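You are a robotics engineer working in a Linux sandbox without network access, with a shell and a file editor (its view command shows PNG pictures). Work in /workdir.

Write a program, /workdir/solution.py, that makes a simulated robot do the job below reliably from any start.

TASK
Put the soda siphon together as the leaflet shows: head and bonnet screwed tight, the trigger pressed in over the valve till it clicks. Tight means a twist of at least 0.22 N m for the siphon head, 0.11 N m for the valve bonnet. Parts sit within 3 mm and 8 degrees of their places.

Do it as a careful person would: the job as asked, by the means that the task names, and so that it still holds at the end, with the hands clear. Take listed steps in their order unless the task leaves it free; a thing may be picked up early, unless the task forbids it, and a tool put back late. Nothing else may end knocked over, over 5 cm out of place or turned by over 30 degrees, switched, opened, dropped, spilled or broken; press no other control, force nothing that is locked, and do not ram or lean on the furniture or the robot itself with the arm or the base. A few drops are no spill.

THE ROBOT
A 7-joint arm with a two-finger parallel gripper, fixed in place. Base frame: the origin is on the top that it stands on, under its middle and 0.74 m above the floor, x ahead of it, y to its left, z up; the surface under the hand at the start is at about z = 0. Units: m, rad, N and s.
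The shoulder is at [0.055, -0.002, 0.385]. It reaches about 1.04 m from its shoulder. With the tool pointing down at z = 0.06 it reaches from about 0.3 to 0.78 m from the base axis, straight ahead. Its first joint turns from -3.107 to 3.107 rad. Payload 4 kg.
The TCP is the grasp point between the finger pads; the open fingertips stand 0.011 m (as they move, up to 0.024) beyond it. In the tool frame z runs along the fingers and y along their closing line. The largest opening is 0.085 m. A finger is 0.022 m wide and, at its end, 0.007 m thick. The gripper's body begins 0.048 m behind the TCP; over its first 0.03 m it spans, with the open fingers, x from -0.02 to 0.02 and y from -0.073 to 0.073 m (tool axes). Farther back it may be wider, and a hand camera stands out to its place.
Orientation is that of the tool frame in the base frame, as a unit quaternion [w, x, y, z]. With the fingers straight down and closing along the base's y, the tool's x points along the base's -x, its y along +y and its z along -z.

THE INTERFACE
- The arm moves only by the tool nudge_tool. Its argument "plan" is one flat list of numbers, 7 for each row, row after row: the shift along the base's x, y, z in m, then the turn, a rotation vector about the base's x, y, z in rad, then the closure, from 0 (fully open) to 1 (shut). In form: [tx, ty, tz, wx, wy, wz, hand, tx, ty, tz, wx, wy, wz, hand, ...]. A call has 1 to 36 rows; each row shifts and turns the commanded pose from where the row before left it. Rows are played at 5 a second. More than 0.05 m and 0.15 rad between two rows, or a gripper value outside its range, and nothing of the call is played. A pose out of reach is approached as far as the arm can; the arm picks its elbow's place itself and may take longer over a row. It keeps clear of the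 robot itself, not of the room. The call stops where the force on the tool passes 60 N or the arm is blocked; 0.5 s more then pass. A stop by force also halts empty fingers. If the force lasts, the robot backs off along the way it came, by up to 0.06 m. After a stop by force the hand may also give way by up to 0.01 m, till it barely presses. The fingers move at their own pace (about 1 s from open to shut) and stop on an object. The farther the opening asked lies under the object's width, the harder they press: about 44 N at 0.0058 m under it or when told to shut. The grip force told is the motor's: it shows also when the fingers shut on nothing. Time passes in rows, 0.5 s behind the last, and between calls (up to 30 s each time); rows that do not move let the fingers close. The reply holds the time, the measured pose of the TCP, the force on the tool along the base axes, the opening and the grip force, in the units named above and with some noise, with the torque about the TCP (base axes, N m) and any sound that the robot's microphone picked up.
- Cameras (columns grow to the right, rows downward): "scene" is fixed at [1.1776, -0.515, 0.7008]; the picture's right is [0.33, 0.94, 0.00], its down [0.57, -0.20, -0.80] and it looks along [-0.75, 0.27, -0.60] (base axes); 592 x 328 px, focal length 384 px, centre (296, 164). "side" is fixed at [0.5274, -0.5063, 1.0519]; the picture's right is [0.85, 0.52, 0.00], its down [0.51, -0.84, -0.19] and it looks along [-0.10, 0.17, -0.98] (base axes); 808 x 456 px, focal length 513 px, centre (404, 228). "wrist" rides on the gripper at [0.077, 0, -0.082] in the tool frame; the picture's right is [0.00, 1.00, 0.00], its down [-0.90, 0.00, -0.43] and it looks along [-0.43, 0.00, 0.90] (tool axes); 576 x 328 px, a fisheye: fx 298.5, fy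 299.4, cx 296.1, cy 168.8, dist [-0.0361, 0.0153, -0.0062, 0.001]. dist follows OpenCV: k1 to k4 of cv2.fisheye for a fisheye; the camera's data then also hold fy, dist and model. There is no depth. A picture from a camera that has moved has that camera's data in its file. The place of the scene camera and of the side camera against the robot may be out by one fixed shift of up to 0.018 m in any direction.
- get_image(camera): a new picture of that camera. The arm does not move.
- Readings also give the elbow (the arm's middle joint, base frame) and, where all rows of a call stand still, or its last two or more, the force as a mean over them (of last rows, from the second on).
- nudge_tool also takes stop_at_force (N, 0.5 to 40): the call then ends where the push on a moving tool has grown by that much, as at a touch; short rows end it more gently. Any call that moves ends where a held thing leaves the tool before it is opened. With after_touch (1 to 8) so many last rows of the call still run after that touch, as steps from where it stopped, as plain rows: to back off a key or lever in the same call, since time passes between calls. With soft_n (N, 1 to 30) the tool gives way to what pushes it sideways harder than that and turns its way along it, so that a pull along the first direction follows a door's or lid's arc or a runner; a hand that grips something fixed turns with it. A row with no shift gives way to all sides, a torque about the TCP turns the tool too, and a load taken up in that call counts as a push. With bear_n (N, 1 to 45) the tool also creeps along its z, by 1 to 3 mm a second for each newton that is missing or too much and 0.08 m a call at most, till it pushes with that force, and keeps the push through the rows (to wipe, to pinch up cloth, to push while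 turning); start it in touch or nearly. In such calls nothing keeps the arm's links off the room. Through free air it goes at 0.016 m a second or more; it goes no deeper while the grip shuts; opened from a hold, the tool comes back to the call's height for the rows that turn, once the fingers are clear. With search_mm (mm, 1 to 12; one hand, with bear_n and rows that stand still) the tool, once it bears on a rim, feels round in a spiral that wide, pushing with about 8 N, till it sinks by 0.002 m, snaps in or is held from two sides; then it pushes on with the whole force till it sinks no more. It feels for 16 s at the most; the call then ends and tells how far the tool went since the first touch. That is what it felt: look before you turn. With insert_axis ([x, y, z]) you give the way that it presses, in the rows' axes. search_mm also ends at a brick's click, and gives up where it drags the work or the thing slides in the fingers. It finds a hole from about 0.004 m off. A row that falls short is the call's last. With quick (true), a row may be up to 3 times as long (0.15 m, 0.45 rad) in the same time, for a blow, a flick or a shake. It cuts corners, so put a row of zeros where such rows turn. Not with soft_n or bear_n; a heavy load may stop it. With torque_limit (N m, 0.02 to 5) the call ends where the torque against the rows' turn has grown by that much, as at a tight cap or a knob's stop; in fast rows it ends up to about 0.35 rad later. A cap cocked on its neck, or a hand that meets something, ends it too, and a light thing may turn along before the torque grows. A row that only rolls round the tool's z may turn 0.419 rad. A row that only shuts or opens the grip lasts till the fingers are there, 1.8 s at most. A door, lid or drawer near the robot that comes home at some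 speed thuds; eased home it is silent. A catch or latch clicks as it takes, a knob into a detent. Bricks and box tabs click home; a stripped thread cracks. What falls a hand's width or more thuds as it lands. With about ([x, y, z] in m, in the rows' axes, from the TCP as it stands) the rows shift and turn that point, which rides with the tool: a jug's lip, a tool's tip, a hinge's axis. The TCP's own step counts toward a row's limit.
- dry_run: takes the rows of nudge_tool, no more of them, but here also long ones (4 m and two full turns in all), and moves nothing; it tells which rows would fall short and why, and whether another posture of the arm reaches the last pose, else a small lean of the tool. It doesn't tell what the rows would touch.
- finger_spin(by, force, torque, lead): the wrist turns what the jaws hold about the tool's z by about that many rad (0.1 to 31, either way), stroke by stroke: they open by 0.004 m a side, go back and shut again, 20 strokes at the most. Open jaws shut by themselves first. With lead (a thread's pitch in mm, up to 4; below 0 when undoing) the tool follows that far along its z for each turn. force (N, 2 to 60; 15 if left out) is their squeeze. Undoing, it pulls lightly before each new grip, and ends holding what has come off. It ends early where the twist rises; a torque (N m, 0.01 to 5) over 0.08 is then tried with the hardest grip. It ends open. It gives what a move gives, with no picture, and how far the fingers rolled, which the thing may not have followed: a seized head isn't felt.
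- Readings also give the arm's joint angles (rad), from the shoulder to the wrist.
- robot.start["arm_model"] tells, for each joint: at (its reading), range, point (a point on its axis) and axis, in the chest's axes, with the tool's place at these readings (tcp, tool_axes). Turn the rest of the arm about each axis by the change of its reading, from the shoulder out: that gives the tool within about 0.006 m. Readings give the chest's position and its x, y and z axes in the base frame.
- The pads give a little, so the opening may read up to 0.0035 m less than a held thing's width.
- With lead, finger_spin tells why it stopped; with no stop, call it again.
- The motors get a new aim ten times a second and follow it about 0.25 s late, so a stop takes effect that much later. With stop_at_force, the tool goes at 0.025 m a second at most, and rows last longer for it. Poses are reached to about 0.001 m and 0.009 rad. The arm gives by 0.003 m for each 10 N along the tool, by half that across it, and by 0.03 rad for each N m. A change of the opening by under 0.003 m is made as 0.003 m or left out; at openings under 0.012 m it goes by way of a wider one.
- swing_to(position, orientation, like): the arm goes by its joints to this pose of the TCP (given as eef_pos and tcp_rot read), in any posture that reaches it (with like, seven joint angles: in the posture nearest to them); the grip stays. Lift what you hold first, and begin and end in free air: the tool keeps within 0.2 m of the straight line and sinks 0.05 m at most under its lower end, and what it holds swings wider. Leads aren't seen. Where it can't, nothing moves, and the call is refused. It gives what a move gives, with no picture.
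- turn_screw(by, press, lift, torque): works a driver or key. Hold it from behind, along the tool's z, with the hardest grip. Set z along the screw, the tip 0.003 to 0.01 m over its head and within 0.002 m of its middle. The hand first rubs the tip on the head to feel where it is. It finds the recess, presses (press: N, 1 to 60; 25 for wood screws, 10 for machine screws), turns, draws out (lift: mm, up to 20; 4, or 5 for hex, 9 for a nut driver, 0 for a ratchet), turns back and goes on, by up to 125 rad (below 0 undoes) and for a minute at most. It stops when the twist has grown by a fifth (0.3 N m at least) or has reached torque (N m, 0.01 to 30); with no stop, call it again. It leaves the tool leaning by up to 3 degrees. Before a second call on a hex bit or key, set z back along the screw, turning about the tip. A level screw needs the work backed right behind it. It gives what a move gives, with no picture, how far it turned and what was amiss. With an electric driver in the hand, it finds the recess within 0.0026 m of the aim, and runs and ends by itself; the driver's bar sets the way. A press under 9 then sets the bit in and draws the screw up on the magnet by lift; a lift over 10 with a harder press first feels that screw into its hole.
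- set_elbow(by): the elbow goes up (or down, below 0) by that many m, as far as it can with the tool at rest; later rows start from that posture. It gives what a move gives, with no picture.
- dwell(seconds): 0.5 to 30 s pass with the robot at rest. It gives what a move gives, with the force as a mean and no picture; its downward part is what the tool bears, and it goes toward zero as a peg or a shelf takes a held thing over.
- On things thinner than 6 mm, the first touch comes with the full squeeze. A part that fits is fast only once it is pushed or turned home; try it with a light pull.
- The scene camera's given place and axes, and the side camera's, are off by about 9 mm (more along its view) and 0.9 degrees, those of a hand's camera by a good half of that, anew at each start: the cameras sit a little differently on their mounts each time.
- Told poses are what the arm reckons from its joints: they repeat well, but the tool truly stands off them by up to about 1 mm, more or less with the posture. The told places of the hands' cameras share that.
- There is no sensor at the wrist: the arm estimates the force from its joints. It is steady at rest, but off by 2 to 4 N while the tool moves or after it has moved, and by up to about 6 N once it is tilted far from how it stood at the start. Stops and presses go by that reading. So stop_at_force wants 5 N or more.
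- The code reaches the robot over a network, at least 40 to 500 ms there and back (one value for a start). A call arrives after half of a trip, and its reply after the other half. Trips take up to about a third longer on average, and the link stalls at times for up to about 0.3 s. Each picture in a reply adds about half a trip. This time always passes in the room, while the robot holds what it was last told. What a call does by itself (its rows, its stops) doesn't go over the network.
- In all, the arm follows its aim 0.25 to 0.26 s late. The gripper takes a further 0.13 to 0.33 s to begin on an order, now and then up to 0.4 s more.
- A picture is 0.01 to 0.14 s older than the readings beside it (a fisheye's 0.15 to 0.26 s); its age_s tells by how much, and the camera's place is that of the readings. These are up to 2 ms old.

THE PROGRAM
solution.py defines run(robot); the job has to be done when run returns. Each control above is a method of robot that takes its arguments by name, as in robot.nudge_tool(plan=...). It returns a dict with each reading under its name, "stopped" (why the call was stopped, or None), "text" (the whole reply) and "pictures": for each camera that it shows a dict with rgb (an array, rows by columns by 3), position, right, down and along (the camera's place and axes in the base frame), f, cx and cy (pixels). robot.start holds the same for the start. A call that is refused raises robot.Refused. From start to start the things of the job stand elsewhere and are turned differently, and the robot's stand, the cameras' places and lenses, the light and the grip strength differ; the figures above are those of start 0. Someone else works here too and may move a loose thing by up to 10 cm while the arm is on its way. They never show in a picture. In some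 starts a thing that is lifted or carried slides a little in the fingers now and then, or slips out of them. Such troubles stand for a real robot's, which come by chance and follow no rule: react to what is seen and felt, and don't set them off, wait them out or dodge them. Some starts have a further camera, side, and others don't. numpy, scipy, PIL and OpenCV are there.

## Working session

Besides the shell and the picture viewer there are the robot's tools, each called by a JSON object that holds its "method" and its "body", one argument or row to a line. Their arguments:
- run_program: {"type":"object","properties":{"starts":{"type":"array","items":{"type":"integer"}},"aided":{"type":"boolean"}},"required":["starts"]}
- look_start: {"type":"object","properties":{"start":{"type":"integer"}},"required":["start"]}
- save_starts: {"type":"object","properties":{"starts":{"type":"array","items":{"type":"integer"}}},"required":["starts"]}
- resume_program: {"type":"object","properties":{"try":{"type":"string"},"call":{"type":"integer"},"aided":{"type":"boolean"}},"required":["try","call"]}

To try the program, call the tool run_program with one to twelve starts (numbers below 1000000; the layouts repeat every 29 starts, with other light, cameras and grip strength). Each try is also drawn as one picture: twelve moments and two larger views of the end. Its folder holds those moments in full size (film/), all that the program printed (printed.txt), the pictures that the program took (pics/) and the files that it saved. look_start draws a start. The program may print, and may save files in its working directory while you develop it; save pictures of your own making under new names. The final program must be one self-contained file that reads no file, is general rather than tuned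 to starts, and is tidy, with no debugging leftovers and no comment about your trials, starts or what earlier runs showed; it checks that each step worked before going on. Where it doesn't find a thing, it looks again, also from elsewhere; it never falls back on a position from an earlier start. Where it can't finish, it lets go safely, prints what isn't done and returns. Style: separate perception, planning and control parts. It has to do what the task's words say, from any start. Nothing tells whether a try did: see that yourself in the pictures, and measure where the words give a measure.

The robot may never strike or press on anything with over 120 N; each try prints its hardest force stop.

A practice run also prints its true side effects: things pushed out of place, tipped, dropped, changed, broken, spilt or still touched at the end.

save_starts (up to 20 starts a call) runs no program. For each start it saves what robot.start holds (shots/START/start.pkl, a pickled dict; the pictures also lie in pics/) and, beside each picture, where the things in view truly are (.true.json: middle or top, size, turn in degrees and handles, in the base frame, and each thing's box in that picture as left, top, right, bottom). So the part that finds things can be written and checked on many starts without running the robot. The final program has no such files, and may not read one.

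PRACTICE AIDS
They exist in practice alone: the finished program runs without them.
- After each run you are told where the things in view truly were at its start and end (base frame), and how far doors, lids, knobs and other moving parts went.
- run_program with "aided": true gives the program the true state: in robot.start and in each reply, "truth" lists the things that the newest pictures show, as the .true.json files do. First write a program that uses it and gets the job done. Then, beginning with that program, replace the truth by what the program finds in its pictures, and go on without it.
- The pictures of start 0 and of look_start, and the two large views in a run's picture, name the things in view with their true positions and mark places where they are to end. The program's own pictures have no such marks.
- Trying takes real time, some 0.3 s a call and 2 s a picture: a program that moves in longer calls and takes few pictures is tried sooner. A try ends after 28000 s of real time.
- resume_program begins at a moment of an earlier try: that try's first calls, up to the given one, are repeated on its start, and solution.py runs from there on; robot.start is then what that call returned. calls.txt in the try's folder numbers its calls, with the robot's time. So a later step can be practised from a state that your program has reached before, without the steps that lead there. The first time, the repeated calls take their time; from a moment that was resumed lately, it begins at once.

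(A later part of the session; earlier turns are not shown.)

```bash
cd /workdir && ls -la . src dev tmp | head -100 && wc -l src/*.py && cat build.sh && cat src/a_geometry.py
```

```text
.:
total 112
drwxr-xr-x  9 agent agent  4096 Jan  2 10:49 .
drwxr-xr-x 22 root  root   4096 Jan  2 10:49 ..
-rwxr-xr-x  1 agent agent   217 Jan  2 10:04 build.sh
drwxr-xr-x  3 agent agent  4096 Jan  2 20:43 dev
drwxr-xr-x  2 agent agent  4096 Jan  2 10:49 pics
drwxr-xr-x 38 agent agent  4096 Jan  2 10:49 runs
drwxr-xr-x 31 agent agent  4096 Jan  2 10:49 shots
-rw-r--r--  1 agent agent 70180 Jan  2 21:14 solution.py
drwxr-xr-x  2 agent agent  4096 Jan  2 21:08 src
drwxr-xr-x  3 agent agent  4096 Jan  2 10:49 start0
drwxr-xr-x  2 agent agent  4096 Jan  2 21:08 tmp

dev:
total 156
drwxr-xr-x 3 agent agent  4096 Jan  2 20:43 .
drwxr-xr-x 9 agent agent  4096 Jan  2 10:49 ..
drwxr-xr-x 2 agent agent  4096 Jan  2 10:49 __pycache__
-rw-r--r-- 1 agent agent  1460 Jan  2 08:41 ba.py
-rw-r--r-- 1 agent agent  2679 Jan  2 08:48 ba2.py
-rw-r--r-- 1 agent agent  3278 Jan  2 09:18 base.py
-rw-r--r-- 1 agent agent   749 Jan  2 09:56 bottles.json
-rw-r--r-- 1 agent agent  1826 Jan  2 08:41 cam.py
-rw-r--r-- 1 agent agent  2822 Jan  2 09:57 collect.py
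-rw-r--r-- 1 agent agent  2880 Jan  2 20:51 data.py
-rw-r--r-- 1 agent agent  3179 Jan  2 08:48 dims.py
-rw-r--r-- 1 agent agent  2538 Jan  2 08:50 kin.py
-rw-r--r-- 1 agent agent   517 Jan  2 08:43 models.py
-rw-r--r-- 1 agent agent 14332 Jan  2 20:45 mounts.pkl
-rw-r--r-- 1 agent agent  5422 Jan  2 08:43 shape.py
-rw-r--r-- 1 agent agent 70180 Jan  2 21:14 sol.py
-rw-r--r-- 1 agent agent   374 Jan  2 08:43 truth.py
-rw-r--r-- 1 agent agent  2632 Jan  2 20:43 tune.py

src:
total 92
drwxr-xr-x 2 agent agent  4096 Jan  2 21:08 .
drwxr-xr-x 9 agent agent  4096 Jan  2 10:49 ..
-rw-r--r-- 1 agent agent 11677 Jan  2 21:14 a_geometry.py
-rw-r--r-- 1 agent agent  6836 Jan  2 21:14 b_models.py
-rw-r--r-- 1 agent agent 11989 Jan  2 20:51 c1_vision.py
-rw-r--r-- 1 agent agent 13601 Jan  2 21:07 c2_finding.py
-rw-r--r-- 1 agent agent 12729 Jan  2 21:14 d1_planning.py
-rw-r--r-- 1 agent agent  8884 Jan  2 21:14 d2_handling.py
-rw-r--r-- 1 agent agent  4464 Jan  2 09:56 e_control.py

tmp:
total 47956
drwxr-xr-x 2 agent agent     4096 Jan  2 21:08 .
drwxr-xr-x 9 agent agent     4096 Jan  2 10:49 ..
-rw-r--r-- 1 agent agent      392 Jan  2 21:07 a.txt
-rw-r--r-- 1 agent agent      397 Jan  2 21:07 b.txt
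-rw-r--r-- 1 agent agent      704 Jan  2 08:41 ba1.py
-rw-r--r-- 1 agent agent      627 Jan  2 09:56 bt.py
-rw-r--r-- 1 agent agent      716 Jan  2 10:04 cal.py
-rw-r--r-- 1 agent agent 39659572 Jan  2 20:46 col.pkl
-rw-r--r-- 1 agent agent     2694 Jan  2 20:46 col.py
-rw-r--r-- 1 agent agent      945 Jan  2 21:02 f1.py
-rw-r--r-- 1 agent agent      746 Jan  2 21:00 f2.py
-rw-r--r-- 1 agent agent      890 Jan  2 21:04 f3.py
-rw-r--r-- 1 agent agent      480 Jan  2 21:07 f4.py
-rw-r--r-- 1 agent agent      425 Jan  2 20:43 lay.py
-rw-r--r-- 1 agent agent  1548654 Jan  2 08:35 leaf.png
-rw-r--r-- 1 agent agent  4149352 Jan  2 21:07 m1.png
-rw-r--r-- 1 agent agent  3609872 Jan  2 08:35 m2.png
-rw-r--r-- 1 agent agent      706 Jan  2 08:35 mont.py
-rw-r--r-- 1 agent agent      520 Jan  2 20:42 o1.py
-rw-r--r-- 1 agent agent      722 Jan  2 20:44 o2.py
-rw-r--r-- 1 agent agent      507 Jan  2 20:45 o3.py
-rw-r--r-- 1 agent agent     1743 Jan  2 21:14 p1.py
-rwxr-xr-x 1 agent agent      195 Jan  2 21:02 par.sh
-rw-r--r-- 1 agent agent      617 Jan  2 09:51 plot.py
-rw-r--r-- 1 agent agent      939 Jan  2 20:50 rest.py
-rw-r--r-- 1 agent agent     1452 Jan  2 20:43 t1.py
-rw-r--r-- 1 agent agent     1885 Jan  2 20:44 t2.py
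-rw-r--r-- 1 agent agent     3242 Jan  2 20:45 t3.py
-rw-r--r-- 1 agent agent      618 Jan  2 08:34 tab.py
-rw-r--r-- 1 agent agent      447 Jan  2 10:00 v.py
-rw-r--r-- 1 agent agent      369 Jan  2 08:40 v1.py
-rw-r--r-- 1 agent agent      487 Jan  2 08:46 v2.py
-rw-r--r-- 1 agent agent      441 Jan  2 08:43 v3.py
-rw-r--r-- 1 agent agent      495 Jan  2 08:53 w.py
-rw-r--r-- 1 agent agent      196 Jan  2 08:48 x8.pkl
  289 src/a_geometry.py
  124 src/b_models.py
  227 src/c1_vision.py
  241 src/c2_finding.py
  256 src/d1_planning.py
  167 src/d2_handling.py
  115 src/e_control.py
 1419 total
#!/bin/bash
# usage: build.sh [extra files...]  -> solution.py
cd /workdir && cat src/[a-z]*_*.py "$@" > solution.py && python -c "import ast;ast.parse(open('solution.py').read())" && cat src/[a-z]*_*.py > dev/sol.py
"""Puts the soda siphon together: tube, seal, head, stem, spring, bonnet, trigger.

The file has five parts: geometry, the models of the things, perception, planning and control.
Poses are 4 x 4 matrices in the base frame; lengths are in m, but models are drawn in mm.
"""
import itertools
from dataclasses import dataclass, field
from functools import cache, cached_property, lru_cache
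from math import acos, atan2, cos, hypot, pi, radians, sin, sqrt, tan

import cv2
import numpy as np
from scipy.spatial.transform import Rotation

MM = 0.001
X, Y, Z = np.eye(3)


# ----------------------------------------------------------------------------------------------
# Geometry
# ----------------------------------------------------------------------------------------------

def unit(v):
    v = np.asarray(v, float)
    return v / (np.linalg.norm(v, axis=-1, keepdims=True) + 1e-12)


def wrap(angle, period=2 * pi):
    return (angle + period / 2) % period - period / 2


def pose(rotation=None, position=(0, 0, 0)):
    T = np.eye(4)
    if rotation is not None:
        T[:3, :3] = rotation
    T[:3, 3] = position
    return T


def shift(*offset):
    """The pose that shifts by a vector, or by x, y and z."""
    return pose(position=np.ravel(offset))


def turn(axis, angle):
    """The pose that turns about a unit axis through the origin."""
    (x, y, z), c, s = axis, cos(angle), sin(angle)
    k = 1 - c
    return np.array([[c + x * x * k, x * y * k - z * s, x * z * k + y * s, 0],
                     [x * y * k + z * s, c + y * y * k, y * z * k - x * s, 0],
                     [x * z * k - y * s, y * z * k + x * s, c + z * z * k, 0],
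                     [0, 0, 0, 1]])


def turned(T, rotvec, about=None):
    """A pose turned by a rotation vector about a point, by default its own origin."""
    about = T[:3, 3] if about is None else np.asarray(about)
    return shift(about) @ turn(unit(rotvec), np.linalg.norm(rotvec)) @ shift(-about) @ T


def inverse(T):
    return pose(T[:3, :3].T, -T[:3, :3].T @ T[:3, 3])


def apply(T, points):
    return np.asarray(points) @ T[:3, :3].T + T[:3, 3]


def rotvec_between(A, B):
    """The rotation vector that takes pose A's axes to pose B's."""
    return cv2.Rodrigues(B[:3, :3] @ A[:3, :3].T)[0].ravel()


def rotvec_onto(a, b):
    """The least rotation that takes direction a to direction b."""
    normal = np.cross(a, b)
    angle = atan2(np.linalg.norm(normal), np.dot(a, b))
    return angle * (unit(normal) if np.linalg.norm(normal) > 1e-9 else axes_along(a)[:, 0])


def axes_along(z, x_hint=None):
    """A rotation with this z axis, its x axis as near to the hint as may be."""
    z = unit(z)
    if x_hint is None:
        x_hint = X if abs(z[0]) < 0.9 else -Z
    y = unit(np.cross(z, x_hint))
    return np.column_stack([np.cross(y, z), y, z])


def heading(angle):
    return np.array([cos(angle), sin(angle), 0.0])


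def yaw_of(T):
    return atan2(T[1, 0], T[0, 0])


def tilt_of(T):
    return acos(np.clip(T[2, 2], -1, 1))


def circle(count):
    return np.arange(count) * 2 * pi / count


def segment_distance(points, a, b):
    t = np.clip((points - a) @ (b - a) / ((b - a) @ (b - a) + 1e-12), 0, 1)
    return np.linalg.norm(points - a - t[:, None] * (b - a), axis=1)


class Solid:
    """A convex solid through two or more like polygons, drawn in mm."""

    def __init__(self, rings, colour):
        self.rings, self.colour = np.asarray(rings, float) * MM, colour
        self.vertices = v = self.rings.reshape(-1, 3)
        n, sides = self.rings.shape[1], len(v) - self.rings.shape[1]
        every = np.arange(len(v))
        following = every - every % n + (every + 1) % n
        i, j = every[:sides], following[:sides]
        caps = [np.cross(ring[n // 3] - ring[0], ring[2 * n // 3] - ring[0]) for ring in self.rings[[0, -1]]]
        normals = unit(np.vstack([np.cross(v[j + n] - v[i], v[i + n] - v[j]), *caps]))
        on_face = np.vstack([v[:sides], v[0], v[-1]])
        self.normals = normals * np.sign(np.sum(normals * (on_face - v.mean(0)), axis=1))[:, None]
        self.offsets = np.sum(self.normals * on_face, axis=1)
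        # Each edge is its two vertices and its two faces.
        below, above = np.where(every < n, sides, every - n), np.where(every < sides, every, sides + 1)
        self.edges = np.vstack([np.c_[j, j + n, i, j], np.c_[every, following, below, above]])
        self.sharp = np.sum(self.normals[self.edges[:, 2]] * self.normals[self.edges[:, 3]], axis=1) < 0.7

    @cached_property
    def corners(self):
        """The vertices, and points along the edges, which a fisheye draws bent."""
        starts, ends = self.vertices[self.edges[:, 0]], self.vertices[self.edges[:, 1]]
        long = np.linalg.norm(ends - starts, axis=1) > 25 * MM
        return np.vstack([self.vertices, *np.linspace(starts[long], ends[long], 9)[1:-1]])

    def span(self, origins, directions):
        """Where along each ray it enters and leaves the solid; a miss enters after it leaves."""
        rate = directions @ self.normals.T
        t = (self.offsets - 0.1 * MM - origins @ self.normals.T) / np.where(np.abs(rate) < 1e-12, 1e-12, rate)
        return np.where(rate < 0, t, -np.inf).max(axis=1), np.where(rate >= 0, t, np.inf).min(axis=1)

    def depth(self, points):
        """How far inside the solid each point lies; negative outside."""
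        return (self.offsets - points @ self.normals.T).min(axis=1)

    def surface(self, spacing):
        """Points on the surface, about this far apart."""
        def between(p, q):
            return np.linspace(p, q, int(np.linalg.norm(q - p, axis=-1).max() / spacing) + 2)

        rims = np.concatenate([between(self.rings[:, i - 1], self.rings[:, i]) for i in range(self.rings.shape[1])])
        middles = [np.broadcast_to(ring.mean(0), rims[:, 0].shape) for ring in self.rings[[0, -1]]]
        bands = [middles[0], *rims.swapaxes(0, 1), middles[1]]
        points = np.concatenate([between(p, q).reshape(-1, 3) for p, q in zip(bands, bands[1:])])
        return points[np.unique(np.round(points / (0.8 * spacing)), axis=0, return_index=True)[1]]


def unit_polygon(sides):
    """A polygon that is on average as wide as the unit circle."""
    return np.array([heading(a) for a in circle(sides)]) * (1 + 1.65 / sides ** 2)


def lathe(profile, colour, x=0):
    """A turned solid about an upright axis, from pairs of height and radius."""
    return Solid([radius * unit_polygon(24) + [x, 0, z] for z, radius in profile], colour)


def drum(z0, z1, radius, colour, x=0):
    return lathe([(z0, radius), (z1, radius)], colour, x)


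def rod(start, end, radius, colour):
    rim = radius * unit_polygon(12) @ axes_along(np.subtract(end, start)).T
    return Solid([start + rim, end + rim], colour)


def block(x0, x1, y0, y1, z0, z1, colour):
    return Solid([[(x0, y0, z), (x1, y0, z), (x1, y1, z), (x0, y1, z)] for z in (z0, z1)], colour)


def slab(profile, half_width, colour):
    """A convex profile in x and z, drawn out along y."""
    return Solid([[(x, y, z) for x, z in profile] for y in (-half_width, half_width)], colour)


def round_mouth(z, radius, facing=1, x=0):
    return (radius * unit_polygon(24) + [x, 0, z]) * MM, facing * Z


def square_mouth(z, half, x=0):
    return np.array([(x + u * half, v * half, z) for u, v in ((-1, -1), (1, -1), (1, 1), (-1, 1))]) * MM, Z


class Shape:
    """A thing's model: convex solids, and the outlines of the holes in their faces."""

    def __init__(self, solids, mouths=(), spacing=3 * MM):
        self.solids, self.mouths, self.spacing = list(solids), mouths, spacing
        self.vertices = np.vstack([solid.vertices for solid in solids])
        self.middle = (self.vertices.min(0) + self.vertices.max(0)) / 2
        self.half = np.ptp(self.vertices, axis=0) / 2
        self.radius = np.linalg.norm(self.vertices - self.middle, axis=1).max()

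    @cached_property
    def points(self):
        points = np.vstack([solid.surface(self.spacing) for solid in self.solids])
        return points[np.max([solid.depth(points) for solid in self.solids], axis=0) < 0.5 * MM]

    @cached_property
    def samples(self):
        """For each colour, a few evenly spread points a little under the surface."""
        chosen = [self.points[0]]
        distance = np.full(len(self.points), np.inf)
        for _ in range(60):
            distance = np.minimum(distance, np.linalg.norm(self.points - chosen[-1], axis=1))
            chosen.append(self.points[distance.argmax()])
        samples = {}
        for point in chosen:
            solid = max(self.solids, key=lambda solid: solid.depth(point[None])[0])
            inward = solid.vertices.mean(axis=0) - point
            samples.setdefault(solid.colour, []).append(point + 0.12 * inward + 1 * MM * unit(inward))
        return {colour: np.array(points) for colour, points in samples.items()}

    def resting(self, up):
        """Its pose on a level top, with this direction of its own pointing up and its bulk over the origin."""
        T = turned(np.eye(4), rotvec_onto(unit(up), Z))
        return shift(*-apply(T, self.points.mean(axis=0))[:2], -self.lowest(T)) @ T

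    def hides(self, points, eye):
        """Which points the shape hides from the eye."""
        directions = unit(eye - points)
        hidden = np.zeros(len(points), bool)
        for solid in self.solids:
            near, far = solid.span(points, directions)
            hidden |= (near < far) & (far > 0)
        return hidden

    def seen_edges(self, eye, facing_from=None):
        """The ends of the edges that are turned to the eye: sharp ones, mouths and the silhouette."""
        starts, ends = [], []
        for solid, judge in zip(self.solids, (facing_from or self).solids):
            facing = judge.normals @ eye > judge.offsets
            one, other = facing[solid.edges[:, 2]], facing[solid.edges[:, 3]]
            seen = solid.edges[(one != other) | (judge.sharp & one)]
            starts.append(solid.vertices[seen[:, 0]])
            ends.append(solid.vertices[seen[:, 1]])
        for (rim, normal), (judge, _) in zip(self.mouths, (facing_from or self).mouths):
            if (eye - judge[0]) @ normal > 0:
                starts.append(rim)
                ends.append(np.roll(rim, 1, axis=0))
        return np.vstack(starts), np.vstack(ends)

    def outline(self, eye, step):
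        """Points on the edges that the eye sees, and the edges' directions there."""
        starts, ends = self.seen_edges(eye)
        spans = ends - starts
        lengths = np.linalg.norm(spans, axis=1)
        marks = np.arange(step / 2, lengths.sum(), step)
        edge = np.searchsorted(np.cumsum(lengths), marks)
        part = 1 - (np.cumsum(lengths)[edge] - marks) / lengths[edge]
        points = starts[edge] + part[:, None] * spans[edge]
        seen = ~self.hides(points, eye)
        self.last = (eye, edge[seen], part[seen])  # DEV
        return points[seen], unit(spans[edge])[seen]

    def lowest(self, T):
        return apply(T, self.vertices)[:, 2].min()


@dataclass
class Thing:
    """A shape at a pose, which may be off by the slack."""
    shape: Shape
    pose: np.ndarray
    slack: float = 1 * MM

    @property
    def middle(self):
        return apply(self.pose, self.shape.middle)

    def hides(self, points, eye):
        """Which points the thing hides from the eye."""
        sights = unit(points - eye)
        if not np.any(np.linalg.norm(np.cross(sights, self.middle - eye), axis=1) < self.shape.radius):
            return np.zeros(len(points), bool)
        back = inverse(self.pose)
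        return self.shape.hides(apply(back, points), apply(back, eye))
```

```bash
cd /workdir && cat src/b_models.py
```

```text
# ----------------------------------------------------------------------------------------------
# Models of the hand, the parts and the fixtures
# ----------------------------------------------------------------------------------------------

FULL_OPENING = 85 * MM
PAD_WIDTH, PAD_LENGTH = 22 * MM, 37.5 * MM


def fingertip(width):
    """How far the fingertips stand beyond the TCP at this opening."""
    return sqrt(0.0571 ** 2 - (width / 2 - 0.0049) ** 2) - 0.0324


def finger_blocks(narrow, wide):
    """Limits (mm, tool frame) of what the finger on the +y side sweeps between two openings."""
    inner, outer = narrow / 2 / MM, wide / 2 / MM
    far, near = fingertip(narrow) / MM, fingertip(wide) / MM
    return [(-11, 11, inner, outer + 7, near - 38, far),
            (-11, 11, inner + 7, outer + 13, near - 38, far - 7),
            (-14, 14, inner, outer + 20, near - 50, far - 34),
            (-20, 20, min(inner, 8), outer + 31, -78, far - 46)]


def finger_shape(width):
    """The two fingers as the hand camera sees them."""
    limits = finger_blocks(width, width)
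    return Shape([block(x0, x1, side * y0, side * y1, z0, z1, "black")
                  for x0, x1, y0, y1, z0, z1 in limits for side in (1, -1)])


HAND_BODY = [(-30, 30, -43, 43, -105, -48), (-40, 40, -40, 40, -155, -90), (-56, 0, -17, 17, -124, -82),
             (35, 102, -30, 30, -125, -72), (0, 83, -48, 48, -168, -120), (-46, 46, -46, 46, -310, -150)]


@lru_cache(maxsize=64)
def hand_boxes(narrow, wide):
    """Middles and half sizes of boxes, in the tool frame, that hold the whole hand."""
    finger = finger_blocks(narrow, wide)
    mirrored = [(x0, x1, -y1, -y0, z0, z1) for x0, x1, y0, y1, z0, z1 in finger]
    limits = np.reshape(finger + mirrored + HAND_BODY, (-1, 3, 2)) * MM
    return limits.mean(axis=2), np.diff(limits, axis=2)[..., 0] / 2


TUBE = Shape([drum(0, 101, 5, "white"), lathe([(101, 5), (106, 7.4), (115, 7.4)], "white"),
              drum(115, 118, 13.5, "white"), drum(118, 131.5, 6.35, "white")])
SEAL = Shape([drum(0, 4.6, 13.5, "red")], [round_mouth(4.6, 6.7), round_mouth(0, 6.7, -1)])
HEAD = Shape([lathe([(0, 21), (20.2, 21), (30.9, 15.7)], "steel"), drum(30.9, 47.6, 15.7, "steel"),
              drum(47.6, 58, 10, "steel"), rod([10, 0, 37.3], [44.8, 0, 37.3], 3.4, "steel"),
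              rod([44.8, 0, 37.3], [58.8, 0, 20.1], 3.4, "steel"), block(-39.2, -12, -7, 7, 31, 35, "steel"),
              block(-39.2, -24.4, -7.4, 7.4, 35, 48, "steel")],
             [round_mouth(0, 16.1, -1), round_mouth(58, 6.9), square_mouth(48, 5, -31.8)])
STEM = Shape([drum(0, 6.6, 6.2, "black"), drum(6.6, 45.5, 3.2, "brass")], spacing=2 * MM)
SPRING = Shape([drum(0, 23.4, 5.8, "steel")], spacing=2 * MM)
BONNET = Shape([drum(0, 21.8, 16.1, "brass")], [round_mouth(21.8, 3.7), round_mouth(0, 10, -1)])
TRIGGER = Shape([block(-3.8, 3.8, -3.6, 3.6, 0, 46.1, "black"), block(-8.8, 38.4, -6.5, 6.5, 46.1, 54.4, "black"),
                 slab([(-8.9, 54.7), (-4.8, 48.1), (-43.1, 24.7), (-47.2, 31.3)], 6.5, "black")], spacing=2 * MM)

BOTTLE = Shape([lathe([(8, 42.3), (100.3, 42.3), (119.3, 36.7), (129.8, 27), (136.4, 15.5)], "blue"),
                drum(136.4, 155, 15, "steel")], [round_mouth(155, 8)], spacing=5 * MM)
HOLDER = Shape([block(-58.5, 58.5, -58.5, 58.5, 0, 14, "brown")], [square_mouth(14, 46.2)], spacing=4 * MM)
TUBE_BOARD = Shape([block(-89.7, 89.7, -44.6, 44.6, 0, 12, "wood"), drum(12, 72, 13.8, "wood", x=-60),
                    drum(12, 24, 9.2, "wood"), drum(24, 31, 5.4, "wood"), drum(12, 19.5, 12, "wood", x=60)],
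                   [round_mouth(72, 8, x=-60), round_mouth(19.5, 7, x=60)], spacing=4 * MM)
PIN_BOARD = Shape([block(-84.6, 84.6, -44.6, 44.6, 0, 12, "wood"), drum(12, 23, 2.8, "wood", x=-55),
                   block(15.6, 34.4, -9.4, 9.4, 12, 34, "wood")], [square_mouth(34, 5, 25)], spacing=4 * MM)
LEAFLET = Shape([Solid([[(x, -94, 0), (x, 49.5, 268), (x, 92, 0)] for x in (-210.7, 210.7)], "paper")],
                spacing=12 * MM)
STAND = Shape([block(-140, 90, -90, 260, 0, 100, "black"), drum(100, 420, 60, "white", x=60)], spacing=15 * MM)
HAND_CAMERA = pose(axes_along([-0.43, 0, 0.903], Y), [0.078, 0, -0.0817])


@dataclass(eq=False)
class Hold:
    """A stretch of a part that the fingers may pinch. It runs along the z axis of its frame; sizes in m."""
    width: float            # across the grip
    low: float              # the fingers keep above this
    high: float
    squeeze: float          # the opening asked to hold it
    opening: float          # the opening at which the fingers come and go
    sides: int = 24         # from how many sides the hand may come
    frame: np.ndarray = field(default_factory=lambda: np.eye(4))
    cost: float = 0


@dataclass(eq=False)
class Part:
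    """A loose part. The heights are those of its origin on the siphon's axis, in m."""
    name: str
    shape: Shape
    entry: float            # where it would first touch if it came down askew
    release: float          # where the fingers let it go
    seat: float             # where it ends
    rests: list             # its own directions that may point up when it lies on a top
    holds: list
    is_round: bool = True
    reversible: bool = False


def mm(*lengths):
    return [length * MM for length in lengths]


HEAD_BODY = Hold(*mm(31.4, 34, 47.6, 0, 42), sides=2, cost=0.3)
PARTS = {part.name: part for part in [
    Part("tube", TUBE, *mm(155, 40, 40), [(0, 1, 0.076)], [Hold(*mm(12.7, 119.5, 131.5, 6, 36))]),
    Part("seal", SEAL, *mm(172, 164, 158), [Z, Y], [Hold(*mm(27, -1, 4.6, 24, 45))], reversible=True),
    Part("head", HEAD, *mm(158, 149, 143),
         [(-0.24, 0.957, -0.165), (-0.24, -0.957, -0.165), (0.13, 0.975, -0.185), (0.13, -0.975, -0.185), Z, -Z,
          (0.865, 0, 0.5)], [Hold(*mm(42, 1, 20, 35, 56)), HEAD_BODY], is_round=False),
    Part("stem", STEM, *mm(201, 177, 177), [Z, (0, 1, -0.075)], [Hold(*mm(6.6, 27.5, 45.5, 0, 24))]),
    Part("spring", SPRING, *mm(223, 191, 184), [Z, Y], [Hold(*mm(12.5, 12, 23.4, 10, 30))], reversible=True),
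    Part("bonnet", BONNET, *mm(223, 195, 192), [Z, -Z, Y], [Hold(*mm(32, 4, 21.8, 26, 50))]),
    Part("trigger", TRIGGER, *mm(191, 186, 179), [Y, -Y, -Z, (0.5, 0, -0.865), (0.535, 0, 0.845)],
         [Hold(*mm(8, 14, 44, 0, 16), sides=2, frame=turn(Z, pi / 2)),
          Hold(*mm(8.3, 12, 38, 0, 20), sides=2, frame=shift(0, 0, 50.2 * MM) @ turn(Y, pi / 2) @ turn(Z, pi / 2),
               cost=1.0)], is_round=False)]}
TRIGGER_SOCKET = shift(-31.8 * MM, 0, PARTS["trigger"].seat - PARTS["head"].seat)

FIXTURES = {"bottle": BOTTLE, "holder": HOLDER, "leaflet": LEAFLET, "tube board": TUBE_BOARD, "pin board": PIN_BOARD}
BOARDS = ("pin board", "tube board")
BOARD_TOP = 12 * MM
BOARD_SEATS = {"tube": shift(-60 * MM, 0, BOARD_TOP), "seal": shift(0, 0, 24 * MM)}
```

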